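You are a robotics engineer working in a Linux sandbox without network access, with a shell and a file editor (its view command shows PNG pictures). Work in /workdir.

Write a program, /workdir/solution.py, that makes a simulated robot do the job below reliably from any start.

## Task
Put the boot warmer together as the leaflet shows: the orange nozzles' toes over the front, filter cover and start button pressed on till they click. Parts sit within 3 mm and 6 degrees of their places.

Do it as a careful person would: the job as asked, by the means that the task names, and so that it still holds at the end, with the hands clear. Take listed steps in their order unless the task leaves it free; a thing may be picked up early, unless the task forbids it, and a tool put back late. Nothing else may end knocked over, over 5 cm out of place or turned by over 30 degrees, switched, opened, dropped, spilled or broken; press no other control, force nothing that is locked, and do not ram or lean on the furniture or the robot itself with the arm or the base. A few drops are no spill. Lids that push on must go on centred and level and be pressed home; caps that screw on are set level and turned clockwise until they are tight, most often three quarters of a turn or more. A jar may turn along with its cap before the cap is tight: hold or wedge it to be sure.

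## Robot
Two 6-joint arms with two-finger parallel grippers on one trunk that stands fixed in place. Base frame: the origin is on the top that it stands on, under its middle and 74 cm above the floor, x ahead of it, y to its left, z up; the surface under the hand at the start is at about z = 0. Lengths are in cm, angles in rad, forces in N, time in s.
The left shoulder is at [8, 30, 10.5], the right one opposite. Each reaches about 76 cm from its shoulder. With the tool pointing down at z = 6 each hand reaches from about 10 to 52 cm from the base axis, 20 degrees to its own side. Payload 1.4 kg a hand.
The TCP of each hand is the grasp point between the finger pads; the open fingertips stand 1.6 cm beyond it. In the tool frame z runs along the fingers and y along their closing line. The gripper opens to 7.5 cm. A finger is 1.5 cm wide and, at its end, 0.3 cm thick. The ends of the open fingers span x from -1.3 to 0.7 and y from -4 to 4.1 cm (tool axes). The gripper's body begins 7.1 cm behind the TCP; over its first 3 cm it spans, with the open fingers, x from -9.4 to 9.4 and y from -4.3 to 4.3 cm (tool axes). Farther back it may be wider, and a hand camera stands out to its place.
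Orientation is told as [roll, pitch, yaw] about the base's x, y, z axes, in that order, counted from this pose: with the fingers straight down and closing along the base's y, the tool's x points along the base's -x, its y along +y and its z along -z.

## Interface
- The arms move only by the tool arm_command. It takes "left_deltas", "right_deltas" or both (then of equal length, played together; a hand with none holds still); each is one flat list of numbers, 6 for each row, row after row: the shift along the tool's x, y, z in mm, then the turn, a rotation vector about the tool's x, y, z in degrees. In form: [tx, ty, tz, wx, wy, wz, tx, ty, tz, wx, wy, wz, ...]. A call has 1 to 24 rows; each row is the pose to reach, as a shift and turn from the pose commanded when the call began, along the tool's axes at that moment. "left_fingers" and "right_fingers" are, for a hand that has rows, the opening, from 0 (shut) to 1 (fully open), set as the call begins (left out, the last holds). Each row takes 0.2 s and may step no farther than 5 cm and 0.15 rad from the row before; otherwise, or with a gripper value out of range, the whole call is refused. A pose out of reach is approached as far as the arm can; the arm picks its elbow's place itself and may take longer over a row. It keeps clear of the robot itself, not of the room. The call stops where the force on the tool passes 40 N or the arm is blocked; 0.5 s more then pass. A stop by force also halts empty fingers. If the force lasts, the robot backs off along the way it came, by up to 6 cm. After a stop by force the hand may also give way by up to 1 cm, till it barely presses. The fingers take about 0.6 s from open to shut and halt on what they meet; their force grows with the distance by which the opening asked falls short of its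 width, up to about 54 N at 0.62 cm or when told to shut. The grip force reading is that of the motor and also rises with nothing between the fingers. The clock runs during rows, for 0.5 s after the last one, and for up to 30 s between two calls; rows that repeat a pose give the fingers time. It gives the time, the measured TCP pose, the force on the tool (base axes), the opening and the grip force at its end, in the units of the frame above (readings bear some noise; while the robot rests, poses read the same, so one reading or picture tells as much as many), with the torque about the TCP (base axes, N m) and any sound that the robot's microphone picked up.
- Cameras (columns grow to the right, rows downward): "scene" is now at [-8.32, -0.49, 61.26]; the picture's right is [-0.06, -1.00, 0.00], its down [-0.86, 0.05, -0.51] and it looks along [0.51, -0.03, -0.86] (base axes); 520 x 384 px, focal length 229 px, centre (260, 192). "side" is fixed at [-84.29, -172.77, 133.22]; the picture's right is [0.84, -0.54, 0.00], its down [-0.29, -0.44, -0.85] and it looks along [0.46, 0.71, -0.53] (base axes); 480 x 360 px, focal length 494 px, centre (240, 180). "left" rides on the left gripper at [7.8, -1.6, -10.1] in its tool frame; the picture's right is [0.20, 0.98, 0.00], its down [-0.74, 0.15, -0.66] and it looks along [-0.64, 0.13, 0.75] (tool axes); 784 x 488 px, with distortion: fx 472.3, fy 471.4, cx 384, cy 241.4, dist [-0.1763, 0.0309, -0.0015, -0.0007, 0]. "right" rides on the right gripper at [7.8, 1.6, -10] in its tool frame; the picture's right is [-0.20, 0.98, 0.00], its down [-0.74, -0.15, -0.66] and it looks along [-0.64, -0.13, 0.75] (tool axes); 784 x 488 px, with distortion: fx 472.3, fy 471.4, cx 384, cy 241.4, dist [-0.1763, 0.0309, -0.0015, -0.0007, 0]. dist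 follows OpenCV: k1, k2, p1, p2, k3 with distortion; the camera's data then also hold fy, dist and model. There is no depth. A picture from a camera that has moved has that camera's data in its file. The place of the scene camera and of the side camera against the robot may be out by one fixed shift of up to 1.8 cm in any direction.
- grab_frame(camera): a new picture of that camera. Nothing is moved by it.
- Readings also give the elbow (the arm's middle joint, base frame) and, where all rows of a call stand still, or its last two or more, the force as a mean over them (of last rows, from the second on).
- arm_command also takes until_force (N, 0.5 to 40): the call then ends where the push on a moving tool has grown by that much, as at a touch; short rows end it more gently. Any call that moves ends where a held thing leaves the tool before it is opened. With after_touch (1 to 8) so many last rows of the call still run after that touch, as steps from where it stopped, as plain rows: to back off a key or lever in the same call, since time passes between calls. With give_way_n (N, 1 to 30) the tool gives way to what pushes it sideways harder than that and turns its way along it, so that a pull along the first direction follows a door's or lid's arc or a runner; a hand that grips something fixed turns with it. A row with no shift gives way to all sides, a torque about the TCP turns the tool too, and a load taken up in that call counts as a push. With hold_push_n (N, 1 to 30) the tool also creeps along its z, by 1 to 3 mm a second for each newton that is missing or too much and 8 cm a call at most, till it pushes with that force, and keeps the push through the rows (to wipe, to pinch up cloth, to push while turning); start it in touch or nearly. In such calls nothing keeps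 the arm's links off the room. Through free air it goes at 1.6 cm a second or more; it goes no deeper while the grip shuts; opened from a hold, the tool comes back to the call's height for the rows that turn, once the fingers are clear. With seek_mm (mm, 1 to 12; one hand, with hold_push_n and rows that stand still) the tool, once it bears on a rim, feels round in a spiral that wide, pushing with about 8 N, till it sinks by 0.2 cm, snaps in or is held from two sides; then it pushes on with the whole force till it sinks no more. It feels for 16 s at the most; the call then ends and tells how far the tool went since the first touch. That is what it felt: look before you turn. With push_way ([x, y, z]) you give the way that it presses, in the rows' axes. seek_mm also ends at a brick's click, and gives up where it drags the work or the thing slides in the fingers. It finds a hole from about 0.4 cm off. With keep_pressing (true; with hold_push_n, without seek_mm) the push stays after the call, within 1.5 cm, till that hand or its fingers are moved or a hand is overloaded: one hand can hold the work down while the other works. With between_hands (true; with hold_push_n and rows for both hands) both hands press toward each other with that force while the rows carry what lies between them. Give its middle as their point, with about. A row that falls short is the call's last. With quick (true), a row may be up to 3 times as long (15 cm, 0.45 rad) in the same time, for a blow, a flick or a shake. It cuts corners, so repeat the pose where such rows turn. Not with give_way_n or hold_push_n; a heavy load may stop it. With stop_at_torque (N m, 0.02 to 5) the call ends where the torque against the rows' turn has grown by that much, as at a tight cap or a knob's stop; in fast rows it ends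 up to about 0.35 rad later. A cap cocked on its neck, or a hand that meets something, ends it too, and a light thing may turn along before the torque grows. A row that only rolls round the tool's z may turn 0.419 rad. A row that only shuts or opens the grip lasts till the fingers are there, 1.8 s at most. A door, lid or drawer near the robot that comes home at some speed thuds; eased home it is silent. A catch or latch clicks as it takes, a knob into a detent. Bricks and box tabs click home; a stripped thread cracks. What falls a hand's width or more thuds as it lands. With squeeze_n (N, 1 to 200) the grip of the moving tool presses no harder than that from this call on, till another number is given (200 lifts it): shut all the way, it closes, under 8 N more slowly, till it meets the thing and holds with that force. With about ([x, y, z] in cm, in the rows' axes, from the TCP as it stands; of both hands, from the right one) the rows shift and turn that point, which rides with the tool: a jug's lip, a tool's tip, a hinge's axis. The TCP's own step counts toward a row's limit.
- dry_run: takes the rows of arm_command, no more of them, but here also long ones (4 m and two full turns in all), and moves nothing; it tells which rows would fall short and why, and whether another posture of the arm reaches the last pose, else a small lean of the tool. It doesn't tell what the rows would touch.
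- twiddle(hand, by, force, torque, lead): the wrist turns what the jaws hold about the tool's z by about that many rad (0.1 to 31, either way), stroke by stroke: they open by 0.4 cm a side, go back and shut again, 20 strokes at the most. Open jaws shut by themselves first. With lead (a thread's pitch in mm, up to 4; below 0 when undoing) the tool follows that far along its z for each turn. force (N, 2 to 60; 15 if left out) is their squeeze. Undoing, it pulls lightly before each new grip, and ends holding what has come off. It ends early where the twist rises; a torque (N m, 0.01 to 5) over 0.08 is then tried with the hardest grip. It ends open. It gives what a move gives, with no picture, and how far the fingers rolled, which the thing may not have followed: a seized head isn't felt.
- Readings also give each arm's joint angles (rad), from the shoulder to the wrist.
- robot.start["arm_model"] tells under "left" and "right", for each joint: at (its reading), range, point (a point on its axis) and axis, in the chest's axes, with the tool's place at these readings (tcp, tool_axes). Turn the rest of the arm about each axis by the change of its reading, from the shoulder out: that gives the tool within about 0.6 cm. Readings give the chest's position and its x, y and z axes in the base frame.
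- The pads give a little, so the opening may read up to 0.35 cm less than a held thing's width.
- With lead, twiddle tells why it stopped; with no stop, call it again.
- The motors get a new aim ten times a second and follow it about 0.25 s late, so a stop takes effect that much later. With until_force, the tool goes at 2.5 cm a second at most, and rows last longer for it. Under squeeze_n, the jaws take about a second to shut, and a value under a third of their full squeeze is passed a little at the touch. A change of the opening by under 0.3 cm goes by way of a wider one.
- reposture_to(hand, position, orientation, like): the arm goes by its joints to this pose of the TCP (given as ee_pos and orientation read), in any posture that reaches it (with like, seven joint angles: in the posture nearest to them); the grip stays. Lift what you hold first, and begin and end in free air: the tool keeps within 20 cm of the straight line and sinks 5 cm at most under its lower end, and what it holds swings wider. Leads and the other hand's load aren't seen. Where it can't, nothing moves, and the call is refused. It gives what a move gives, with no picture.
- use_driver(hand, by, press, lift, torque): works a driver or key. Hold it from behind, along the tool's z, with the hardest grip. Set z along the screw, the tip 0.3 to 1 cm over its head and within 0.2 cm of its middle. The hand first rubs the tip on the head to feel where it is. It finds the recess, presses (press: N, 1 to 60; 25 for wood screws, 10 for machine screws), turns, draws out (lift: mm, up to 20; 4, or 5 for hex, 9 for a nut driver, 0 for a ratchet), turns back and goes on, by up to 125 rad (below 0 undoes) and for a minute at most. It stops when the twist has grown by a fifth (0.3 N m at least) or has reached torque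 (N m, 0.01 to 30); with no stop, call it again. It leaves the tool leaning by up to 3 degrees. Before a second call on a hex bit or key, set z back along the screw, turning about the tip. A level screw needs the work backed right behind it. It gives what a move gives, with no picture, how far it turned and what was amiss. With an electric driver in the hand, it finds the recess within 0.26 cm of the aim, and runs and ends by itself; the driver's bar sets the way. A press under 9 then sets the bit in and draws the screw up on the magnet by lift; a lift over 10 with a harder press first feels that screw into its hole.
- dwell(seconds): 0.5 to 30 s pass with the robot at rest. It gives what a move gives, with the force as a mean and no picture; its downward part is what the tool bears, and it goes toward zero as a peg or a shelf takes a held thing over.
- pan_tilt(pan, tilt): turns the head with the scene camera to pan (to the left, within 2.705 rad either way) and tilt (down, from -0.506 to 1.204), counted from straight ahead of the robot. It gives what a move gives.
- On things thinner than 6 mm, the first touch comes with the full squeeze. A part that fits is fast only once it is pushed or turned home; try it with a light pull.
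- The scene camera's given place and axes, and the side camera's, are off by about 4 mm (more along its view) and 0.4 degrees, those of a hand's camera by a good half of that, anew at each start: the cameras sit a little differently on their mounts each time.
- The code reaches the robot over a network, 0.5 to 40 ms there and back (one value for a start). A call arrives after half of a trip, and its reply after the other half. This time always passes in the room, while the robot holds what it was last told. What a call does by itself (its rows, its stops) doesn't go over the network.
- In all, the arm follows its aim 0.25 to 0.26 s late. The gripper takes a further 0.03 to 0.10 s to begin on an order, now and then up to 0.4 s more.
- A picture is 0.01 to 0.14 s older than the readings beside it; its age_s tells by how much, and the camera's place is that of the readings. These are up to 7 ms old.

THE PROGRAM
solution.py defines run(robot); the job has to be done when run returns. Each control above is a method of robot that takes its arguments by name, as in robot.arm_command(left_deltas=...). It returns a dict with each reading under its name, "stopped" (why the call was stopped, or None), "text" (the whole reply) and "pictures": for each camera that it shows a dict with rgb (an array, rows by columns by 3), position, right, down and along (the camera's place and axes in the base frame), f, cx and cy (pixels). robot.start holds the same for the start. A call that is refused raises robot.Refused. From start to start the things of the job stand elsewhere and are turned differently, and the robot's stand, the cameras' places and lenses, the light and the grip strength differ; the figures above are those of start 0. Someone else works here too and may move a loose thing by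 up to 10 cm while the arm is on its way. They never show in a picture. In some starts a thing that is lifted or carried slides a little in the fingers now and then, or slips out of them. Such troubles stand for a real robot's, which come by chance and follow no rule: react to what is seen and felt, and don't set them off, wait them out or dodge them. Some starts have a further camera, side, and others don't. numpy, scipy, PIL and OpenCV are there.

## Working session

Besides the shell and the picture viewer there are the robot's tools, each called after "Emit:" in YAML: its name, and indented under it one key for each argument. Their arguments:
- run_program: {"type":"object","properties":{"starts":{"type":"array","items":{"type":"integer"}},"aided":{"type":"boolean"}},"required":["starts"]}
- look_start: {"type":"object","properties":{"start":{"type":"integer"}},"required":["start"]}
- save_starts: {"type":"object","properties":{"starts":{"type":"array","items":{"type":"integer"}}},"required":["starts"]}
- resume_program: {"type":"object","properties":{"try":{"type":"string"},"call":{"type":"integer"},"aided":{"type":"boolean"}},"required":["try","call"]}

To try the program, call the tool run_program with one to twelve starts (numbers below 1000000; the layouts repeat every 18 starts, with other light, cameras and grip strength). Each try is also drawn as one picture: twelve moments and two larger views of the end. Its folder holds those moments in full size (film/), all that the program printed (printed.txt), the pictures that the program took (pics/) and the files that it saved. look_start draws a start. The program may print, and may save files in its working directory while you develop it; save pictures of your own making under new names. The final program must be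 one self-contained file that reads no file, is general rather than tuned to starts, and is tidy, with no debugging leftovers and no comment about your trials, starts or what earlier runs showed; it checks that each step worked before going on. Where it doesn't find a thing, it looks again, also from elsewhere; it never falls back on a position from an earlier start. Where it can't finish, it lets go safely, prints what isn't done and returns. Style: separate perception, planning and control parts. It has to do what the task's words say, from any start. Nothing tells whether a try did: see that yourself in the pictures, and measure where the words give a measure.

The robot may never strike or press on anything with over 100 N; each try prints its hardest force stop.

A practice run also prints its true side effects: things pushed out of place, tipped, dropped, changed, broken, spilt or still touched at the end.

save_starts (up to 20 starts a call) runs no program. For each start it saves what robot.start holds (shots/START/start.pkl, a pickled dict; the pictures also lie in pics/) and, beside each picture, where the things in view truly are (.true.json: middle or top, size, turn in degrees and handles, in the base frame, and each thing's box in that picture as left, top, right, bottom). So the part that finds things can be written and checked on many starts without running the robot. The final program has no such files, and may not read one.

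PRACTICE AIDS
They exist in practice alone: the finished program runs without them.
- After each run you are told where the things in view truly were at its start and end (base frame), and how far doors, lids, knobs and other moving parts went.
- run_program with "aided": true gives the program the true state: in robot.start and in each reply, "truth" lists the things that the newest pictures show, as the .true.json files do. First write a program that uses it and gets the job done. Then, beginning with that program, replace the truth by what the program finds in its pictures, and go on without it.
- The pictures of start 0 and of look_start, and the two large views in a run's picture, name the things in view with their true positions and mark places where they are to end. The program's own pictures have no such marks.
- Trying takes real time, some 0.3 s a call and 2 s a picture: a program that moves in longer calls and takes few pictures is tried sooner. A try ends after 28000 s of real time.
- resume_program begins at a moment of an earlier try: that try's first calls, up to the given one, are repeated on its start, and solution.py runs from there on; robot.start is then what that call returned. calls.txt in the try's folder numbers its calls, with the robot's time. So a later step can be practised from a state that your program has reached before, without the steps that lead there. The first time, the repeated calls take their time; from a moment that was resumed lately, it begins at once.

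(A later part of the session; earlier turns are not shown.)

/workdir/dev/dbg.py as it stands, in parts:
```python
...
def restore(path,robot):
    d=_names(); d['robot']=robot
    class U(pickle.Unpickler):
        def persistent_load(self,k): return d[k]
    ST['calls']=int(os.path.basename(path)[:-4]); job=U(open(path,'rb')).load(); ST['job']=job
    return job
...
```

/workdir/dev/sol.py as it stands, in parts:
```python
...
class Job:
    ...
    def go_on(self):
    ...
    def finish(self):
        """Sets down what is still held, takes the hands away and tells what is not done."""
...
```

Emit:
run_program:
  starts: [171,180,181,182]
  aided: true

```text
start 171: the program ran to its end; ended at 704 s after 421 calls; force stops 0; side effects: none; picture: runs/028_start171/film.png
truly, at the start (base frame, cm): boot warmer base middle [34.5, -9.7, 3.6], turned -91.0 degrees; drip pan middle [34.2, 11.8, 0.8], turned -1.0 degrees; long grey tube middle [16.7, 31.0, 5.2], turned 81.0 degrees; long grey tube middle [2.0, 15.9, 5.2], turned 115.0 degrees; long grey tube middle [39.7, -31.6, 5.2], turned -69.0 degrees; long grey tube middle [41.6, -45.0, 5.2], turned -14.0 degrees; short black tube middle [40.0, 22.9, 3.7], turned 163.0 degrees; orange boot nozzle middle [30.0, 21.0, 3.2], turned -66.0 degrees; teal glove nozzle middle [21.0, 23.9, 3.4], turned -68.0 degrees; short black tube middle [30.8, -51.0, 3.7], turned 26.0 degrees; orange boot nozzle middle [34.2, -38.6, 3.2], turned -85.0 degrees; teal glove nozzle middle [29.6, -32.3, 3.4], turned -102.0 degrees; air filter middle [16.0, -24.9, 1.6], turned -111.0 degrees; cedar cartridge middle [6.1, -6.6, 1.6], turned -139.0 degrees; filter cover middle [19.9, -48.7, 1.9], turned -4.0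 degrees; start button middle [31.3, 34.6, 0.9], turned 34.0 degrees
truly, at the end (base frame, cm): boot warmer base middle [34.5, -9.7, 3.6], turned -91.0 degrees; drip pan middle [38.7, -9.7, 5.8], turned -91.0 degrees; long grey tube middle [38.9, 1.0, 10.6], turned 94.0 degrees; long grey tube middle [38.7, -6.1, 10.6], turned -5.0 degrees; long grey tube middle [38.6, -13.3, 10.6], turned -72.0 degrees; long grey tube middle [38.5, -20.5, 10.6], turned 29.0 degrees; short black tube middle [38.9, 1.0, 17.6], turned 137.0 degrees; orange boot nozzle middle [37.6, 1.0, 22.6], turned -91.0 degrees; teal glove nozzle middle [38.7, -6.1, 17.3], turned -139.0 degrees; short black tube middle [38.4, -20.5, 17.6], turned 60.0 degrees; orange boot nozzle middle [37.1, -20.3, 22.6], turned -91.0 degrees; teal glove nozzle middle [38.6, -13.4, 17.3], turned -48.0 degrees; air filter middle [29.9, -0.5, 6.6], turned 69.0 degrees; cedar cartridge middle [29.9, -4.8, 6.6], turned 142.0 degrees; filter cover middle [29.8, -2.6, 6.9], turned 89.0 degrees; start button middle [29.3, -19.1, 5.9], turned -22.0 degrees
The boot warmer is put together.

start 180: the program ran to its end; ended at 766 s after 474 calls; force stops 0; side effects: none; picture: runs/028_start180/film.png
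truly, at the start (base frame, cm): boot warmer base middle [32.5, -10.4, 3.6], turned -169.0 degrees; drip pan middle [35.4, 7.9, 0.8], turned -3.0 degrees; long grey tube middle [45.7, 22.8, 5.2], turned 136.0 degrees; long grey tube middle [7.7, 14.9, 5.2], turned -146.0 degrees; long grey tube middle [17.3, -38.9, 5.2], turned 23.0 degrees; long grey tube middle [50.1, -42.5, 5.2], turned -57.0 degrees; short black tube middle [25.3, 36.1, 3.7], turned -178.0 degrees; orange boot nozzle middle [23.5, 16.8, 3.2], turned -104.0 degrees; teal glove nozzle middle [37.9, 19.4, 3.4], turned -91.0 degrees; short black tube middle [22.8, -28.9, 3.7], turned -133.0 degrees; orange boot nozzle middle [29.6, -44.0, 3.2], turned -95.0 degrees; teal glove nozzle middle [35.8, -37.5, 3.4], turned -76.0 degrees; air filter middle [30.3, -28.5, 1.6], turned -110.0 degrees; cedar cartridge middle [49.7, -34.7, 1.6], turned -58.0 degrees; filter cover middle [40.5, -51.3, 1.9], turned 95.0 degrees; start button middle [23.7, 23.0, 0.9], turned -87.0 degrees
truly, at the end (base frame, cm): boot warmer base middle [32.5, -10.4, 3.6], turned -169.0 degrees; drip pan middle [33.4, -14.4, 5.8], turned 11.0 degrees; long grey tube middle [22.7, -16.7, 10.6], turned 56.0 degrees; long grey tube middle [36.9, -13.8, 10.6], turned 150.0 degrees; long grey tube middle [29.8, -15.2, 10.6], turned 121.0 degrees; long grey tube middle [43.9, -12.4, 10.6], turned -18.0 degrees; short black tube middle [22.7, -16.8, 17.6], turned 61.0 degrees; orange boot nozzle middle [22.5, -15.5, 22.6], turned -169.0 degrees; teal glove nozzle middle [29.8, -15.2, 17.3], turned -126.0 degrees; short black tube middle [43.8, -12.4, 17.6], turned -108.0 degrees; orange boot nozzle middle [43.6, -11.2, 22.6],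 turned -167.0 degrees; teal glove nozzle middle [36.9, -13.8, 17.3], turned 2.0 degrees; air filter middle [40.4, -3.9, 6.6], turned -71.0 degrees; cedar cartridge middle [36.2, -4.8, 6.6], turned -7.0 degrees; filter cover middle [38.4, -4.3, 6.9], turned -168.0 degrees; start button middle [22.2, -7.4, 5.9], turned 142.0 degrees
Setback: the filter cover has moved.
The boot warmer is put together.

start 181: the program ran to its end; ended at 855 s after 523 calls; force stops 0; side effects: none; picture: runs/028_start181/film.png
truly, at the start (base frame, cm): boot warmer base middle [34.3, 18.4, 3.6], turned 167.0 degrees; drip pan middle [41.3, 38.7, 0.8], turned -2.0 degrees; long grey tube middle [46.4, 48.1, 5.2], turned 176.0 degrees; long grey tube middle [14.7, 61.9, 5.2], turned 14.0 degrees; long grey tube middle [48.3, -5.2, 5.2], turned 18.0 degrees; long grey tube middle [34.6, 2.4, 5.2], turned -92.0 degrees; short black tube middle [33.5, 64.7, 3.7], turned 137.0 degrees; orange boot nozzle middle [21.3, 42.4, 3.2], turned -68.0 degrees; teal glove nozzle middle [22.6, 51.0, 3.4], turned -91.0 degrees; short black tube middle [30.8, -21.3, 3.7], turned -166.0 degrees; orange boot nozzle middle [26.0, -14.6, 3.2], turned -104.0 degrees; teal glove nozzle middle [41.5, -7.2, 3.4], turned -170.0 degrees; air filter middle [20.1, 1.4, 1.6], turned -96.0 degrees; cedar cartridge middle [48.1, 1.0, 1.6], turned 35.0 degrees; filter cover middle [44.5, -21.5, 1.9], turned 173.0 degrees; start button middle [26.0, 57.4, 0.9], turned -128.0 degrees
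truly, at the end (base frame, cm): boot warmer base middle [34.3, 18.4, 3.6], turned 167.0 degrees; drip pan middle [33.3, 14.4, 5.8], turned -13.0 degrees; long grey tube middle [36.9, 13.6, 10.6], turned 137.0 degrees; long grey tube middle [29.8, 15.1, 10.6], turned -90.0 degrees; long grey tube middle [22.8, 16.7, 10.6], turned 65.0 degrees; long grey tube middle [43.8, 12.0, 10.6], turned -75.0 degrees; short black tube middle [43.8, 11.9, 17.6], turned 85.0 degrees; orange boot nozzle middle [23.0, 18.0, 22.6], turned 168.0 degrees; teal glove nozzle middle [29.8, 15.1, 17.3], turned 169.0 degrees; short black tube middle [22.8, 16.6, 17.6], turned -163.0 degrees; orange boot nozzle middle [44.1, 13.2, 22.6], turned 168.0 degrees; teal glove nozzle middle [36.9, 13.6, 17.3], turned -158.0 degrees; air filter middle [44.2, 21.1, 6.6], turned -51.0 degrees; cedar cartridge middle [39.9, 22.1, 6.6], turned 14.0 degrees; filter cover middle [42.1, 21.6, 6.9], turned -13.0 degrees; start button middle [26.1, 25.4, 5.9], turned 167.0 degrees
The boot warmer is put together.

start 182: the program ran to its end; ended at 765 s after 454 calls; force stops 0; side effects: none; picture: runs/028_start182/film.png
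truly, at the start (base frame, cm): boot warmer base middle [16.3, 1.2, 3.6], turned -85.0 degrees; drip pan middle [35.0, 1.0, 0.8], turned 84.0 degrees; long grey tube middle [46.9, 5.9, 5.2], turned -43.0 degrees; long grey tube middle [20.4, 24.0, 5.2], turned 67.0 degrees; long grey tube middle [20.7, -20.1, 5.2], turned 155.0 degrees; long grey tube middle [40.5, -52.1, 5.2], turned -28.0 degrees; short black tube middle [36.8, 40.9, 3.7], turned 125.0 degrees; orange boot nozzle middle [29.5, 23.4, 3.2], turned -83.0 degrees; teal glove nozzle middle [37.7, 33.0, 3.4], turned 122.0 degrees; short black tube middle [55.8, -32.8, 3.7], turned 13.0 degrees; orange boot nozzle middle [37.9, -32.5, 3.2], turned -76.0 degrees; teal glove nozzle middle [40.2, -20.8, 3.4], turned -115.0 degrees; air filter middle [30.1, -32.0, 1.6], turned -81.0 degrees; cedar cartridge middle [25.6, -41.8, 1.6], turned 73.0 degrees; filter cover middle [34.9, -42.4, 1.9], turned -87.0 degrees; start button middle [22.4, 32.2, 0.9], turned -85.0 degrees
truly, at the end (base frame, cm): boot warmer base middle [16.3, 1.2, 3.6], turned -85.0 degrees; drip pan middle [20.4, 1.5, 5.8], turned 95.0 degrees; long grey tube middle [20.1, 5.1, 10.6], turned -72.0 degrees; long grey tube middle [21.3, -9.2, 10.6], turned -17.0 degrees; long grey tube middle [19.6, 12.3, 10.6], turned 174.0 degrees; long grey tube middle [20.8, -2.0, 10.6], turned 68.0 degrees; short black tube middle [19.6, 12.3, 17.6], turned 38.0 degrees; orange boot nozzle middle [18.4, 12.2, 22.6], turned -84.0 degrees; teal glove nozzle middle [20.1, 5.1, 17.3], turned 52.0 degrees; short black tube middle [21.2, -9.2, 17.6], turned 68.0 degrees; orange boot nozzle middle [20.0, -9.3, 22.6], turned -87.0 degrees; teal glove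 nozzle middle [20.8, -2.0, 17.3], turned -65.0 degrees; air filter middle [10.8, 9.9, 6.6], turned 5.0 degrees; cedar cartridge middle [11.1, 5.5, 6.6], turned 177.0 degrees; filter cover middle [10.9, 7.8, 6.9], turned 95.0 degrees; start button middle [12.1, -8.7, 5.9], turned 160.0 degrees
The boot warmer is put together.
```

```bash
cd /workdir; python3 dev/vd.py runs/028*; cat runs/028*/log.txt | grep "pick moved" | awk '{print $(NF)" "$(NF-2)}' | sort | awk '{a[$1]=a[$1]" "$2} END{for(k in a) print k, a[k]}'; cat dev/vd.py | head -40; ls runs/026_start171/ck; tail -30 runs/026_start171/log.txt | cut -c1-200
```

```text
runs/028_start171 OK  xy 0.27 z 0.05 toes [0.0, 0.0]  | The boot warmer is put together.
runs/028_start180 OK  xy 0.22 z 0.05 toes [2.0, 0.0]  | Setback: the filter cover has moved. The boot warmer is put together.
runs/028_start181 OK  xy 0.14 z 0.05 toes [1.0, 1.0]  | The boot warmer is put together.
runs/028_start182 OK  xy 0.23 z 0.05 toes [1.0, -2.0]  | The boot warmer is put together.
0.0  0.02 0.04 0.06 0.06 0.06 0.07 0.07 0.09 0.09 0.09 0.10 0.12 0.12 0.12 0.13 0.13 0.13 0.13 0.14 0.14 0.15 0.15 0.15 0.16 0.16 0.16 0.16 0.17 0.17 0.18 0.18 0.18 0.19 0.19 0.19 0.19 0.19 0.19 0.20 0.20 0.21 0.22 0.25 0.27 0.27 0.27 0.28 0.29 0.31 0.31 0.33 0.33 0.35 0.35 0.37 0.37 0.37 0.39 0.40 0.40 0.40 0.42 0.43 0.45 0.45 0.50
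2.5  0.02 0.05 0.06 0.08 0.08 0.09 0.10 0.12 0.13 0.14 0.15 0.17 0.17 0.17 0.19 0.19 0.20 0.20 0.21 0.22 0.22 0.24 0.25 0.25 0.26 0.26 0.27 0.28 0.30 0.30 0.30 0.31 0.31 0.31 0.31 0.32 0.33 0.33 0.33 0.34 0.36 0.38 0.38 0.40 0.40 0.41 0.42 0.43 0.45 0.48 0.49 0.50 0.50 0.51 0.54 0.55 0.58 0.58 0.59 0.65 0.66 0.68 0.70 0.70 0.78 0.99 4.26
# verdict from the last true state of an aided run, or from pasted 'truly, at the end' text on stdin
import sys,pickle,re,numpy as np
SP=[(x,4.2) for x in(-10.8,-3.6,3.6,10.8)]
SEATS={'drip pan':[(0,4.2,5.8)],'long grey tube':[(x,y,10.55) for x,y in SP],'teal glove nozzle':[(x,y,17.3) for x,y in SP[1:3]],
'short black tube':[(x,y,17.55) for x,y in SP[::3]],'orange boot nozzle':[(x,y-1.3,22.6) for x,y in SP[::3]],'air filter':[(-9.1,-4.8,6.6)],'cedar cartridge':[(-4.7,-4.8,6.6)],'filter cover':[(-7,-4.8,6.9)],'start button':[(9.5,-5,5.9)]}
def verdict(T):
    b=[t for t in T if t['name']=='boot warmer base'][0]; a=np.radians(b['yaw']); R=np.array([[np.cos(a),np.sin(a)],[-np.sin(a),np.cos(a)]])
    worst=0; wz=0; bad=[]; yaws=[]
    for n,seats in SEATS.items():
        c=[t for t in T if t['name']==n]
        for s in seats:
            if not c: bad.append('unseen '+n); continue
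            e=[np.r_[R@(np.array(t['centre'][:2])-b['centre'][:2]),t['centre'][2]]-s for t in c]; i=np.argmin(np.linalg.norm(e,axis=1))
            d=np.linalg.norm(e[i][:2]); worst=max(worst,d); wz=max(wz,abs(e[i][2]))
            if np.linalg.norm(e[i])>0.33 or c[i].get('tilt',0)>3 or n in('filter cover','start button') and abs(e[i][2])>0.05: bad.append(f"{n} {np.round(e[i],2)} t{c[i].get('tilt')}")
            if 'orange' in n: yaws.append((c[i]['yaw']-b['yaw']+180)%360-180)
    return f"{'BAD' if bad or max(map(abs,yaws),default=9)>5 else 'OK '} xy {worst:.2f} z {wz:.2f} toes {yaws} {bad or ''}"
if __name__=='__main__':
    for run in sys.argv[1:]:
        f=open(run+'/looks.pkl','rb'); T=None
        while True:
            try: d=pickle.load(f)
            except EOFError: break
            if d['cam']=='scene': T=d['truth']
        print(run,verdict(T),'|',' '.join(open(run+'/printed.txt').read().split())[:400])
31.pkl
34.pkl
4.pkl
54.pkl
56.pkl
#40 LOOK 13 left base:0.73/0.0 [ALIAS pan 0.47/0.6>0.46/0.4] pan:0.47/0.6 orang:0.91/0.8 black:0.74/0.6 butto:0.98/1.0 | err base[ 0.09  0.02 -0.15]t0/0.0 pan[-1.7   0.65  0.47]t0/174.6
#41 143 l n5 [30.06 20.88  7.81] lag [-0.03  0.    0.25] [-0.6 -0.1 -0.2] F [0 1 1] o4.9 g0   
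#42 LOOK 14 left pan:0.67/0.5* orang:0.90/1.0 teal:0.94/0.2 black:0.86/0.5 butto:0.96/1.0 | err base[ 0.07  0.02 -0.15]t0/0.0
#43 145 l n4 [30.98 21.24  5.38] lag [ 0.1  -0.05  0.19] [-0.2 -0.2  0.1] F [ 0 -1  1] o4.9 g0   
#44 147 l n3 [30.91 21.31  5.24] lag [0.03 0.03 0.04] [-0.2  0.   0. ] F [-1  0  0] o3.54 g33 {'n': 40, 'fingers': 0.0}  
#45 149 l n4 [30.72 21.26  8.42] lag [-0.17  0.01 -0.28] [ 0.   0.3 -0.1] F [2 0 1] o3.54 g33   
#46 LOOK 15 left pan:0.67/0.5 orang:0.90/0.7 teal:1.00/0.1 black:0.78/0.3 butto:0.98/1.0 | err base[ 0.07  0.02 -0.15]t0/0.0 orang[-0.02 -0.09 -0.02]t0/1.7
#47 152 l n10 [23.15 42.43  8.8 ] lag [-0.18  0.02  0.11] [-0.1  0.6 -0.1] F [1 1 0] o3.54 g33   
#48 LOOK 16 left orang:0.92/0.7 butto:0.98/1.0 | err base[ 0.06  0.02 -0.15]t0/0.0 orang[-0.21 -0.08 -0.02]t1/0.7
#49 154 l n6 [23.25 42.41  6.17] lag [-0.14 -0.09  0.11] [ 0.   0.2 -0.1] F [2 1 1] o3.54 g32   
#50 156 l n3 [23.25 42.5   5.49] lag [-0.14 -0.02  0.13] [-0.1 -0.  -0. ] F [0 0 0] o3.54 g32   
#51 157 l n2 [23.28 42.46  5.25] lag [-0.11  0.    0.36] [-0.1 -0.3 -0.1] F [0 0 4] o3.54 g33   
#52 158 l n3 [23.27 42.43  5.15] lag [-0.12 -0.03  0.26] [-0.2  0.1 -0.2] F [0 0 2] o4.83 g0 {'fingers': 0.64}  
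#53 160 l n7 [22.27 41.79 11.09] lag [ 0.01 -0.04 -0.18] [-0.4  0.3 -0.1] F [ 1  1 -1] o4.83 g0   
#54 LOOK 17 left orang:0.87/1.0 butto:0.97/1.0 | err base[ 0.05  0.04 -0.15]t0/0.0
CHECKPOINT 54
#55 163 l n12 [33.76 43.61 37.84] lag [-0.17  0.1  -0.14] [-0.2  0.3  0. ] F [0 1 0] o4.83 g0   
#56 LOOK 18 scene base:0.89/1.0 pan:0.75/1.0 grey:0.82/1.0 grey:0.90/0.9 grey:0.95/1.0 cover:0.93/1.0 grey:0.89/0.9 teal:0.97/1.0 orang:0.90/1.0 orang:0.92/1.0 black:0.86/1.0 teal:0.99/1.0 black:0.86/
IMPASSE there is no way to take the drip pan to its place
CHECKPOINT 56
#57 LOOK 19 scene base:0.89/1.0 pan:0.75/1.0? grey:0.84/1.0 grey:0.91/0.9 grey:0.94/1.0 cover:0.93/1.0 grey:0.89/0.9 teal:0.97/1.0 orang:0.91/1.0 orang:0.91/1.0 black:0.85/1.0 teal:0.99/1.0 black:0.87
FOUND MISSING ['drip pan']
#58 201 l n15 [24.68 16.55 17.92] lag [-0.02  0.14  0.08] [-0.2 -0.   0.1] F [-3  3 -5] o7.5 g0 {'fingers': 1.0}  
#59 LOOK 20 left base:0.86/0.7 pan:0.52/0.9? black:0.88/1.0 grey:0.97/0.7 | err base[ 0.04  0.03 -0.15]t0/0.0 LOST:pan
FOUND MISSING ['drip pan']
#60 233 l n6 [24.91  7.53 16.89] lag [-0.21 -0.14  0.  ] [-0.3  0.1 -0.1] F [ 0  1 -1] o7.5 g0 {'fingers': 1.0}  
#61 LOOK 21 left base:0.87/0.6 pan:0.76/0.8*? teal:0.92/0.2 black:0.95/0.7 butto:0.96/0.9 | err base[ 0.03  0.03 -0.15]t0/0.0
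FOUND pan[40.7  9.   0.2]t178 MISSING []
#62 238 l n16 [33.99 43.47 37.94] lag [ 0.06 -0.06 -0.05] [-0.2  0.  -0.2] F [2 2 6] o7.5 g0   
IMPASSE there is no way to take the drip pan to its place
```

```bash
cd /workdir; cat dev/dbg.py
```

```text
import numpy as np, cv2, pickle, time, os
from scipy.spatial.transform import Rotation as Rot
LOG=[None]; CAND=[]; TRACK=[]; ST=dict(n=0,calls=0,truth=None,t0=time.time(),job=None,data=None)
np.set_printoptions(suppress=True,linewidth=200)
SAVE=os.environ.get('NOSAVE') is None
def log(*a):
    if LOG[0] is None: LOG[0]=open('log.txt','w')
    print(*a,file=LOG[0],flush=True)
def start(job): ST['job']=job
def candidate(kind,level,match,colour,merit): CAND.append((kind.name,level,match.support,match.shown,colour,merit))
def name(b): return b.kind.name.split()[0 if b.kind.name.split()[0] not in('filter','start','drip') else 1][:5] if hasattr(b,'kind') else 'fing'
def tracked(sight,body,match,moved=None):
    if match: TRACK.append(f'{name(body)}:{match.support:.2f}/{match.shown:.1f}'+('*' if moved is not None else '')+('?' if getattr(body,'lost',0) else ''))
SEEN={}
def realigned(sight,body,match,other):
    if other and other.support>match.support-0.03: TRACK.append(f'[ALIAS {name(body)} {match.support:.2f}/{match.shown:.1f}>{other.support:.2f}/{other.shown:.1f}]')
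def found(job):
    W=job.world; new=[b for b in W.bodies if not b.lost and SEEN.get(id(b),True)]
    for b in W.bodies: SEEN[id(b)]=b.lost
    if new or W.missing(): log('FOUND',*[f"{name(b)}{np.round(b.middle(),1)}t{np.degrees(np.arccos(np.clip(b.pose()[2,2],-1,1))):.0f}" for b in new],'MISSING',[k.name for k in W.missing()])
def frame(reply): ST['truth']=reply.get('truth'); ST['calls']+=1; ST['data']=reply['pictures']
def tw(T): return np.r_[T[:3,3],np.degrees(Rot.from_matrix(T[:3,:3]).as_rotvec())]
def moved(arm,r,n,opt):
    ST['calls']+=1; h=arm.name; H=arm.hand
    ex={k:v for k,v in r.items() if not k.startswith(('left','right','chest','head')) and k not in('text','pictures','truth','time','stopped')}
    d=H.read_pose[:3,3]-arm.aim[:3,3]; a=np.degrees(Rot.from_matrix(H.read_pose[:3,:3]@arm.aim[:3,:3].T).as_rotvec())
    log(f"#{ST['calls']} {r['time']:.0f} {h[0]} n{n}",np.round(H.pose()[:3,3],2),'lag',np.round(d,2),np.round(a,1),'F',np.round(r[h+'_wrist_force']).astype(int),f"o{r[h+'_opening']} g{r[h+'_grip_force']:.0f}",{k.split('_')[-1]:(round(v,2) if isinstance(v,float) else v) for k,v in opt.items()} or '',r['stopped'] or '',ex or '')
    if r.get('truth'): ST['mtruth']=r['truth']
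    with open('moves.pkl','ab') as f: pickle.dump(dict(h=h,aim=arm.aim,read=H.read_pose,r={k:v for k,v in r.items() if k!='pictures'},n=n,opt=opt,call=ST['calls']),f)
def transfer(T):
    if T is None: log('TRANSFER none'); return
    log(f"TRANSFER {T.body.kind.name} {T.hand.name} at {np.round(T.body.pose()[:3,3],1)} -> {'slot' if T.slot else 'table'} {np.round(T.goal[:3,3],1)} lean {np.degrees(np.arccos(np.clip(T.goal[2,2],-1,1))):.0f} tilt {np.degrees(np.arctan2(np.hypot(*T.grasp.tool[:2,2]),-T.grasp.tool[2,2])):.0f} wide {T.grasp.wide:.1f} cost {T.cost:.1f} real {time.time()-ST['t0']:.0f}s")
NAME={'boot warmer base':'base','drip pan':'drip pan','long grey tube':'grey tube','short black tube':'black tube','orange boot nozzle':'orange nozzle','teal glove nozzle':'teal nozzle','air filter':'air filter','cedar cartridge':'cedar cartridge','filter cover':'filter cover','start button':'start button'}
def looked(job,sight):
    W=job.world; out=[]
    T=ST['truth']
    if isinstance(T,dict): T=T.get('things')
    for t in T or []:
        c=[b for b in W.bodies if b.kind.name==NAME.get(t['name'])]
        if c:
            b=min(c,key=lambda b:np.linalg.norm(b.middle()-t['centre'])); d=b.middle()-t['centre']
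            if b.parent in W.hands or b.kind.name=='base' or np.linalg.norm(d)>1.5: out.append(f"{name(b)}{np.round(d,2)}t{t.get('tilt')}/{np.degrees(np.arccos(min(1,b.pose()[2,2]))):.1f}")
    for b in W.bodies:
        if b.lost: SEEN[id(b)]=True; out.append('LOST:'+name(b))
    log(f"#{ST['calls']} LOOK {ST['n']} {sight.camera.name}",' '.join(TRACK),'| err' if out else '',*out); TRACK.clear()
    if SAVE:
        os.makedirs('ov',exist_ok=True); cv2.imwrite(f"ov/{ST['n']:03d}.jpg",overlay(sight,scale=2 if sight.camera.name=='scene' else 1.5),[1,85])
        with open('looks.pkl','ab') as f: pickle.dump(dict(n=ST['n'],call=ST['calls'],cam=sight.camera.name,eye=sight.camera.pose(),truth=T,bodies=[(b.kind.name,b.pose(),b.lost) for b in W.bodies],hands=[(h.q.copy(),h.errors.copy(),h.opening,h.pose(),h.camera.local) for h in W.hands]),f)
    ST['n']+=1
def overlay(sight,things=None,scale=2,gamma=0.7):
    pic=sight.picture; inv=np.linalg.inv
    im=cv2.resize(((pic.rgb[...,::-1]/255.)**gamma*255).astype('uint8'),None,fx=scale,fy=scale,interpolation=cv2.INTER_CUBIC)
    eye=sight.camera.pose()
    if things is None: things=[b for b in sight.world.bodies if not b.lost]+(sight.camera.parent.fingers() if sight.camera.name!='scene' else [])
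    for b in things:
        P=inv(eye)@b.pose(); sm,_=sight.outline(b.shape,P,sight.screens(b))
        if len(sm)<2: continue
        u,n,L=sight.trace(b.shape,P,sm); o,c=pic.nearest_edges(u,n,b.shape.shade[sm],1.2)
        for p,a,g in zip(u,o,c): cv2.circle(im,tuple(np.round((p*scale+(scale-1)/2)*4).astype(int)),4,(0,255,0) if g>0.014 and abs(a)<1.1 else (0,0,255),-1,cv2.LINE_AA,2)
    return im[::-1,::-1].copy() if pic.lens.any() else im

# ---- checkpoints and experiments
import io
G={}
def _names():
    d={k:v for k,v in G.items() if isinstance(v,type) or callable(v) and getattr(v,'__module__','')==G['__name__']}
    for k in G['KINDS']: d['kind:'+k.name]=k; d['shape:'+k.name]=k.shape
    return d
def checkpoint(job):
    ids={id(v):k for k,v in _names().items()}; ids[id(job.robot)]='robot'
    class P(pickle.Pickler):
        def persistent_id(self,o): return ids.get(id(o))
    os.makedirs('ck',exist_ok=True)
    with open(f"ck/{ST['calls']}.pkl",'wb') as f: P(f).dump(job)
    log('CHECKPOINT',ST['calls'])
def restore(path,robot):
    d=_names(); d['robot']=robot
    class U(pickle.Unpickler):
        def persistent_load(self,k): return d[k]
    ST['calls']=int(os.path.basename(path)[:-4]); job=U(open(path,'rb')).load(); ST['job']=job
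    return job
def experiment(robot,g):
    G.update(g)
    if not os.path.exists('/workdir/dev/exp.py'): return False
    e=dict(g); exec(compile(open('/workdir/dev/exp.py').read(),'exp.py','exec'),e); e['experiment'](robot); return True

# ---- fault injection (practice only): dev/faults.json = {"lift": p, "hover": p, "kinds": [...], "most": n}
import json
FAULT=dict(done=set(),rng=None,n=0)
def fault(job,stage,transfer):
    if not os.path.exists('/workdir/dev/faults.json'): return
    cfg=json.load(open('/workdir/dev/faults.json')); body=transfer.body
    if FAULT['rng'] is None: FAULT['rng']=np.random.default_rng(int(abs(job.robot.start['left_ee_pos'][0]*1000+job.robot.start['right_ee_pos'][2]*100))+cfg.get('seed',0))
    rng=FAULT['rng']; key=(stage,job.world.bodies.index(body))
    if key in FAULT['done'] or FAULT['n']>=cfg.get('most',99) or cfg.get('kinds') and body.kind.name not in cfg['kinds']: return
    FAULT['done'].add(key)
    if rng.random()>cfg.get(stage,0): return
    FAULT['n']+=1; arm=job.arms[transfer.hand]; H=transfer.hand; g=G
    up,tilt=(rng.uniform(*cfg.get('up',(1,5))),rng.uniform(*cfg.get('tilt',(5,35)))) if stage=='lift' else (1.0,rng.uniform(0,10))
    side=np.r_[rng.normal(0,cfg.get('side',2),2),0] if stage=='hover' else np.zeros(3)
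    log(f'FAULT {stage} {body.kind.name} up {up:.1f} tilt {tilt:.0f}'); print(f'FAULT {stage} {body.kind.name}.')
    arm.glide(g['shift'](z=up)@H.pose()); arm.glide(g['shift'](*side)@H.pose()@g['turn']('y',np.radians(tilt)))
    H.held=None; arm.grip(min(7.5,H.opening+0.8)); H.held=body
    if stage=='lift': arm.glide(g['shift'](z=cfg.get('after',2))@H.pose())
    raise g['Setback']('fault injected')
```

```bash
cd /workdir; cat > dev/exp.py <<'EOF'
def experiment(robot):
    job=dbg.restore('/workdir/runs/026_start171/ck/34.pkl',robot)
    job.steps=job.steps[:1]
    try: job.go_on()
    except Impasse as e: print('IMPASSE',e)
    job.finish()
EOF
sed -n 30,38p runs/026_start171/calls.txt | cut -c1-120; grep -n "CHECKPOINT 31" -B12 -A10 runs/026_start171/log.txt | cut -c1-170
```

```text
30 76.0 s arm_command
31 77.1 s arm_command
32 79.5 s arm_command
33 83.3 s arm_command
34 83.3 s grab_frame
35 94.2 s grab_frame
36 101.7 s arm_command
37 101.7 s grab_frame
38 106.7 s arm_command
25-#23 LOOK 7 right fing:0.71/0.5 fing:0.62/0.6 base:0.89/0.6 pan:0.87/0.4 grey:0.93/1.0 orang:0.94/1.0 teal:0.99/1.0 butto:0.84/0.3 | err base[ 0.02  0.02 -0.13]t0/0.1
26-FOUND cedar[ 6.  -6.6  1.5]t0 MISSING []
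27-#24 65 r n21 [ 33.13 -43.68  39.37] lag [ 0.   -0.11 -0.37] [0.1 0.6 0.3] F [ 0  1 -2] o7.5 g0   
28-TRANSFER drip pan left at [34.2 11.9 -0. ] -> slot [38.7 -9.7  5. ] lean 0 tilt 30 wide 7.5 cost 0.5 real 115s
29-#25 70 l n17 [30.34 11.77  7.94] lag [-0.14 -0.19  0.52] [-0.5 -0.6  0.1] F [0 0 0] o7.5 g0 {'fingers': 1.0}  
30-#26 LOOK 8 left pan:0.99/0.6 base:0.85/0.2 orang:0.91/1.0 black:0.97/0.2 | err base[ 0.02  0.04 -0.14]t0/0.0
31-#27 72 l n5 [32.44 11.95  3.68] lag [-0.09 -0.13  0.19] [-0.1 -0.3  0.1] F [0 0 0] o7.5 g0   
32-#28 LOOK 9 left pan:0.93/0.6* base:0.61/0.1 orang:0.78/0.7 black:0.99/0.2 | err base[ 0.01  0.03 -0.14]t0/0.0 pan[-7.19 -0.01 -0.03]t0/0.2
33-#29 75 l n4 [33.42 10.12  3.1 ] lag [ 0.67 -0.19  1.49] [-1.7 -2.2 -0. ] F [-2  6  7] o7.46 g0   
34-#30 76 l n3 [33.11 10.46  2.42] lag [1.12 0.05 2.09] [-1.6 -3.4  0.8] F [-3  7  9] o7.45 g0   
35-#31 77 l n3 [33.25 10.69  2.53] lag [0.14 0.24 0.11] [ 0.3 -0.4  0.4] F [ 1  0 -1] o7.5 g0   
36-SETBACK the left arm has met something
37:CHECKPOINT 31
38-#32 80 l n9 [31.52 10.51  7.66] lag [-0.02  0.09 -0.32] [0.2 0.4 0. ] F [ 1  0 -1] o7.5 g0   
39-#33 83 l n16 [34.19 42.96 38.22] lag [0.06 0.12 0.  ] [-0.3  0.4  0.1] F [ 1 -1 -2] o7.5 g0   
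40-#34 LOOK 10 scene base:0.89/1.0 pan:0.83/1.0* grey:0.82/1.0 grey:0.90/0.9 grey:0.94/1.0 cover:0.93/1.0 orang:0.80/1.0 grey:0.90/0.9 teal:1.00/1.0 orang:0.90/1.0 black:
41-IMPASSE there is no way to take the drip pan to its place
42-CHECKPOINT 34
43-#35 LOOK 11 scene base:0.89/1.0 pan:0.83/1.0? grey:0.82/1.0 grey:0.91/0.9 grey:0.95/1.0 cover:0.94/1.0 orang:0.78/1.0 grey:0.89/0.9 teal:1.00/1.0 orang:0.91/1.0 black:
44-FOUND pan[40.2  8.9  0.8]t180 MISSING []
45-#36 102 l n15 [29.73 13.97 13.8 ] lag [0.32 0.08 0.31] [-0.7 -0.5  0.2] F [-1  2 -2] o7.5 g0 {'fingers': 1.0}  
46-#37 LOOK 12 left base:0.88/0.6 pan:0.65/0.8* orang:0.84/0.3 black:0.79/1.0 grey:0.94/0.1 | err base[ 0.02 -0.01 -0.14]t0/0.0 pan[-1.81  0.64  0.48]t0/174.6
47-#38 107 l n15 [34.08 43.13 37.7 ] lag [-0.07 -0.02 -0.36] [-0.4  0.5  0.2] F [1 3 3] o7.5 g0   
```

Emit:
resume_program:
  try: "026_start171"
  call: 34
  aided: true

```text
start 171: the program ran to its end; ended at 189 s after 46 calls; force stops 0; side effects: none; picture: runs/029_start171/film.png
truly, at the start (base frame, cm): boot warmer base middle [34.5, -9.7, 3.6], turned -91.0 degrees; drip pan middle [34.2, 11.8, 0.8], turned -1.0 degrees; long grey tube middle [16.7, 31.0, 5.2], turned 81.0 degrees; long grey tube middle [2.0, 15.9, 5.2], turned 115.0 degrees; long grey tube middle [39.7, -31.6, 5.2], turned -69.0 degrees; long grey tube middle [41.6, -45.0, 5.2], turned -14.0 degrees; short black tube middle [40.0, 22.9, 3.7], turned 163.0 degrees; orange boot nozzle middle [30.0, 21.0, 3.2], turned -66.0 degrees; teal glove nozzle middle [21.0, 23.9, 3.4], turned -68.0 degrees; short black tube middle [30.8, -51.0, 3.7], turned 26.0 degrees; orange boot nozzle middle [34.2, -38.6, 3.2], turned -85.0 degrees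; teal glove nozzle middle [29.6, -32.3, 3.4], turned -102.0 degrees; air filter middle [16.0, -24.9, 1.6], turned -111.0 degrees; cedar cartridge middle [6.1, -6.6, 1.6], turned -139.0 degrees; filter cover middle [19.9, -48.7, 1.9], turned -4.0 degrees; start button middle [31.3, 34.6, 0.9], turned 34.0 degrees
truly, at the end (base frame, cm): boot warmer base middle [34.5, -9.7, 3.6], turned -91.0 degrees; drip pan middle [38.6, -9.7, 5.8], turned 89.0 degrees; long grey tube middle [16.7, 31.0, 5.2], turned 81.0 degrees; long grey tube middle [2.0, 15.9, 5.2], turned 115.0 degrees; long grey tube middle [39.7, -31.6, 5.2], turned -69.0 degrees; long grey tube middle [41.6, -45.0, 5.2], turned -14.0 degrees; short black tube middle [40.0, 22.9, 3.7], turned 163.0 degrees; orange boot nozzle middle [30.0, 21.0, 3.2], turned -66.0 degrees; teal glove nozzle middle [21.0, 23.9, 3.4], turned -68.0 degrees; short black tube middle [30.8, -51.0, 3.7], turned 26.0 degrees; orange boot nozzle middle [34.2, -38.6, 3.2], turned -85.0 degrees; teal glove nozzle middle [29.6, -32.3, 3.4], turned -102.0 degrees; air filter middle [16.0, -24.9, 1.6], turned -111.0 degrees; cedar cartridge middle [6.1, -6.6, 1.6], turned -139.0 degrees; filter cover middle [19.9, -48.7, 1.9], turned -4.0 degrees; start button middle [31.3, 34.6, 0.9], turned 34.0 degrees
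Not done: cedar cartridge, air filter, start button, filter cover, grey tube, grey tube, grey tube, grey tube, teal nozzle, teal nozzle, black tube, black tube, orange nozzle, orange nozzle.
```

```bash
cd /workdir; cut -c1-190 runs/029_start171/log.txt | grep -v "^CHECK" | head -60
```

```text
#35 LOOK 0 scene base:0.89/1.0 pan:0.83/1.0? grey:0.83/1.0 grey:0.91/0.9 grey:0.94/1.0 cover:0.93/1.0 orang:0.80/1.0 grey:0.90/0.9 teal:1.00/1.0 orang:0.91/1.0 black:0.86/1.0 teal:0.99/1.0 b
FOUND base[34.5 -9.7  3.5]t0 leafl[ 58.7 -15.9  12.5]t0 teal[21.  24.   3.4]t0 teal[ 29.7 -32.4   3.4]t0 butto[31.2 34.6  0.9]t0 grey[ 39.7 -31.6   5.2]t0 cover[ 20.  -48.9   1.9]t0 air[ 16.
#36 90 l n14 [25.45 16.18 18.49] lag [0.16 0.13 0.12] [-0.2 -0.2  0. ] F [ 0  1 -1] o7.5 g0 {'fingers': 1.0}  
#37 LOOK 1 left base:0.87/0.7 pan:0.87/0.9? orang:0.90/0.5 black:0.86/1.0 grey:0.99/0.7 | err base[ 0.02 -0.   -0.14]t0/0.0
FOUND pan[41.4  9.   0.8]t0 MISSING []
#38 94 l n14 [34.17 42.85 37.69] lag [ 0.08 -0.17 -0.35] [-0.4  0.5 -0.2] F [0 0 1] o7.5 g0   
TRANSFER drip pan right at [41.4  9.  -0. ] -> table [18.  0.  0.] lean 0 tilt 35 wide 1.4 cost 6.4 real 99s
#39 126 r n23 [36.84 11.29  7.61] lag [-0.19 -0.27  0.07] [ 0.5 -0.1  0.3] F [-2 -3 -1] o1.31 g0 {'fingers': 0.18}  
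#40 LOOK 2 right pan:0.89/0.4 base:0.81/0.2 black:0.90/0.9 | err base[ 0.02 -0.   -0.14]t0/0.0
  pick moved 0.05 aside 0.14 back 2.5
#41 129 r n5 [39.38 11.83  4.31] lag [-0.15 -0.05  0.11] [ 0.2 -0.3  0. ] F [-7 -9 -3] o1.31 g0   
#42 LOOK 3 right pan:0.92/0.3 base:0.92/0.1 black:0.88/0.6 | err base[ 0.02  0.   -0.14]t0/0.0
  pick moved 0.03 aside 0.24 back 0.0
#43 131 r n4 [40.96 11.78  2.55] lag [0.06 0.05 0.46] [ 0.3 -0.3 -0.1] F [-1  0  1] o1.31 g0   
#44 132 r n2 [40.87 11.73  2.12] lag [0.16 0.11 0.39] [ 0.4 -0.4 -0.2] F [2 3 2] o1.31 g0   
#45 134 r n3 [40.91 11.7   2.13] lag [0.19 0.08 0.4 ] [ 0.3 -0.4 -0.2] F [1 3 2] o0.2 g34 {'n': 40, 'fingers': 0.0}  
#46 135 r n4 [40.79 11.6   5.08] lag [ 0.06 -0.01 -0.14] [-0.1  0.  -0.1] F [ 0 -1 -1] o0.2 g33   
#47 LOOK 4 right pan:0.93/0.3 base:0.91/0.1 black:0.84/0.4 | err base[ 0.02  0.01 -0.14]t0/0.0 pan[-0.02 -0.02 -0.06]t1/0.8
#48 141 r n21 [15.29 -0.58  5.43] lag [-0.   -0.16 -0.19] [-0.6  0.2 -0.1] F [ 0  0 -1] o0.2 g34   
#49 LOOK 5 right pan:0.82/0.3 base:0.93/0.1 grey:0.91/1.0 orang:0.85/0.8 black:0.96/0.9 butto:1.00/0.2 | err base[ 0.02  0.01 -0.14]t0/0.0 pan[-0.05 -0.07 -0.03]t1/1.1
#50 143 r n5 [15.28 -0.51  3.34] lag [-0.08 -0.33  0.01] [-0.5  0.4 -0. ] F [-1  0  0] o0.2 g34   
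#51 144 r n3 [15.31 -0.35  2.44] lag [-0.09 -0.27  0.06] [-0.5  0.4 -0.1] F [0 0 1] o0.2 g34   
#52 145 r n2 [15.38 -0.37  2.19] lag [-0.03 -0.22  0.31] [-0.3  0.3 -0.3] F [0 1 3] o0.2 g34   
#53 146 r n3 [15.39 -0.33  2.25] lag [-0.02 -0.18  0.36] [-0.3  0.1 -0.1] F [0 0 2] o1.29 g0 {'fingers': 0.18}  
#54 148 r n7 [15.36 -4.04  7.15] lag [-0.   -0.12 -0.05] [-0.3 -0.1 -0. ] F [-1  2  2] o1.29 g0   
#55 LOOK 6 right base:0.95/0.2 pan:0.89/0.4 grey:0.90/0.9 cedar:0.82/0.2 orang:0.86/0.6 teal:1.00/0.3 black:0.94/0.9 | err base[ 0.02  0.02 -0.14]t0/0.0
#56 154 r n21 [ 33.04 -43.84  39.29] lag [-0.07 -0.05 -0.19] [0.  0.4 0.1] F [ 0  2 -2] o1.29 g0   
#57 LOOK 7 scene base:0.91/1.0 pan:0.95/1.0 grey:0.84/1.0 grey:0.91/0.9 grey:0.94/1.0 cover:0.92/0.9 orang:0.79/1.0 grey:0.90/0.9 teal:1.00/1.0 orang:0.90/1.0 black:0.85/1.0 teal:0.99/1.0 bl
TRANSFER drip pan right at [18.  -0.1 -0. ] -> slot [38.7 -9.7  5. ] lean 0 tilt 20 wide 7.5 cost 0.4 real 151s
#58 161 r n22 [17.85 -2.47  8.19] lag [-0.18  0.15  0.2 ] [ 0.3 -0.1 -0.1] F [ 0 -1  0] o7.46 g0 {'fingers': 1.0}  
#59 LOOK 8 right base:0.86/0.2 pan:0.97/0.6 grey:0.94/0.2 grey:0.92/1.0 orang:0.87/0.4 teal:0.99/1.0 butto:0.91/0.5 | err base[ 0.01  0.02 -0.14]t0/0.1
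  pick moved 0.04 aside 0.27 back 2.5
#60 163 r n5 [18.19 -1.47  4.32] lag [-0.07 -0.16  0.23] [-0.1  0.   0. ] F [0 0 0] o7.46 g0   
#61 LOOK 9 right base:0.91/0.1 pan:0.97/0.7 grey:0.96/0.2 orang:0.91/0.3 grey:0.93/1.0 teal:0.99/0.9 butto:0.92/0.6 | err base[ 0.02  0.02 -0.14]t0/0.1
  pick moved 0.06 aside 0.41 back 0.0
#62 165 r n4 [18.2  -0.06  1.94] lag [0.05 0.07 0.23] [0.1 0.1 0.3] F [1 2 2] o7.46 g0   
#63 166 r n2 [18.08 -0.15  1.84] lag [0.08 0.27 0.19] [0.4 0.2 0.5] F [2 1 1] o7.46 g0   
#64 167 r n2 [17.99 -0.33  1.85] lag [0.02 0.29 0.15] [ 0.5 -0.   0.4] F [1 2 1] o7.46 g0   
#65 168 r n3 [17.92 -0.37  1.84] lag [-0.05  0.25  0.14] [0.5 0.1 0.1] F [0 0 0] o5.56 g32 {'n': 40, 'fingers': 0.0}  
#66 170 r n4 [17.87 -0.79  4.9 ] lag [-0.11 -0.18 -0.3 ] [-0.4  0.5  0. ] F [2 4 0] o5.56 g33   
#67 LOOK 10 right pan:0.91/0.6 base:0.92/0.1 grey:0.90/0.6 grey:0.93/0.7 teal:0.95/0.3 butto:0.99/0.4 | err base[ 0.01  0.02 -0.14]t0/0.1 pan[ 0.01 -0.04  0.02]t1/1.2
#68 173 r n11 [ 38.49 -10.33  11.66] lag [-0.18 -0.15  0.14] [-0.3  0.1 -0.4] F [-5 -1 -3] o5.56 g33   
#69 LOOK 11 right pan:0.91/0.6 base:0.86/0.3 grey:1.00/0.1 black:0.94/0.4 teal:0.98/0.2 | err base[ 0.01  0.02 -0.14]t0/0.1 pan[ 0.07 -0.11  0.03]t0/0.1
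#70 175 r n3 [ 38.75 -10.02  10.51] lag [-0.16 -0.04  0.2 ] [-0.2  0.  -0.4] F [2 0 1] o5.56 g33   
#71 176 r n2 [ 38.64 -10.12   9.36] lag [-0.2   0.02  0.13] [-0.4  0.4 -0. ] F [0 0 0] o5.56 g33   
#72 LOOK 12 right base:0.93/0.2 pan:0.91/0.6 black:0.96/0.7 | err base[-0.02  0.04 -0.14]t0/0.1 pan[ 0.01 -0.09  0.03]t0/0.5
#73 178 r n5 [ 38.77 -10.14   8.16] lag [-0.14 -0.01  0.05] [-0.3  0.3 -0. ] F [ 0  1 -1] o5.56 g33   
#74 180 r n6 [ 38.7  -10.2    6.88] lag [-0.09 -0.03  0.3 ] [-0.1  0.3  0. ] F [1 0 2] o5.56 g33   
#75 LOOK 13 right base:0.82/0.4 pan:0.91/0.5 black:0.95/0.5 | err base[ 0.    0.02 -0.14]t0/0.1 pan[ 0.05 -0.08 -0.06]t0/0.1
#76 182 r n3 [ 38.72 -10.11   6.78] lag [-0.04  0.02  0.25] [-0.1  0.2  0. ] F [1 0 2] o6.95 g0 {'fingers': 0.92}  
#77 184 r n7 [ 38.8  -12.38  12.43] lag [ 0.11  0.02 -0.18] [-0.4  0.3 -0.2] F [0 0 0] o6.95 g0   
#78 LOOK 14 right base:0.85/0.5 pan:0.93/0.5 orang:0.91/0.3 black:0.96/1.0 butto:0.89/0.3 | err base[-0.01 -0.02 -0.14]t0/0.1
#79 189 r n21 [ 32.95 -43.44  39.4 ] lag [-0.17  0.3  -0.15] [-0.2  0.2  0.1] F [1 0 0] o6.95 g0   
#80 LOOK 15 scene base:0.87/0.9 pan:0.86/0.9 grey:0.82/1.0 grey:0.90/0.9 grey:0.94/1.0 cover:0.93/1.0 orang:0.79/1.0 grey:0.90/0.9 teal:1.00/1.0 orang:0.91/1.0 black:0.85/1.0 teal:0.99/1.0 b
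```

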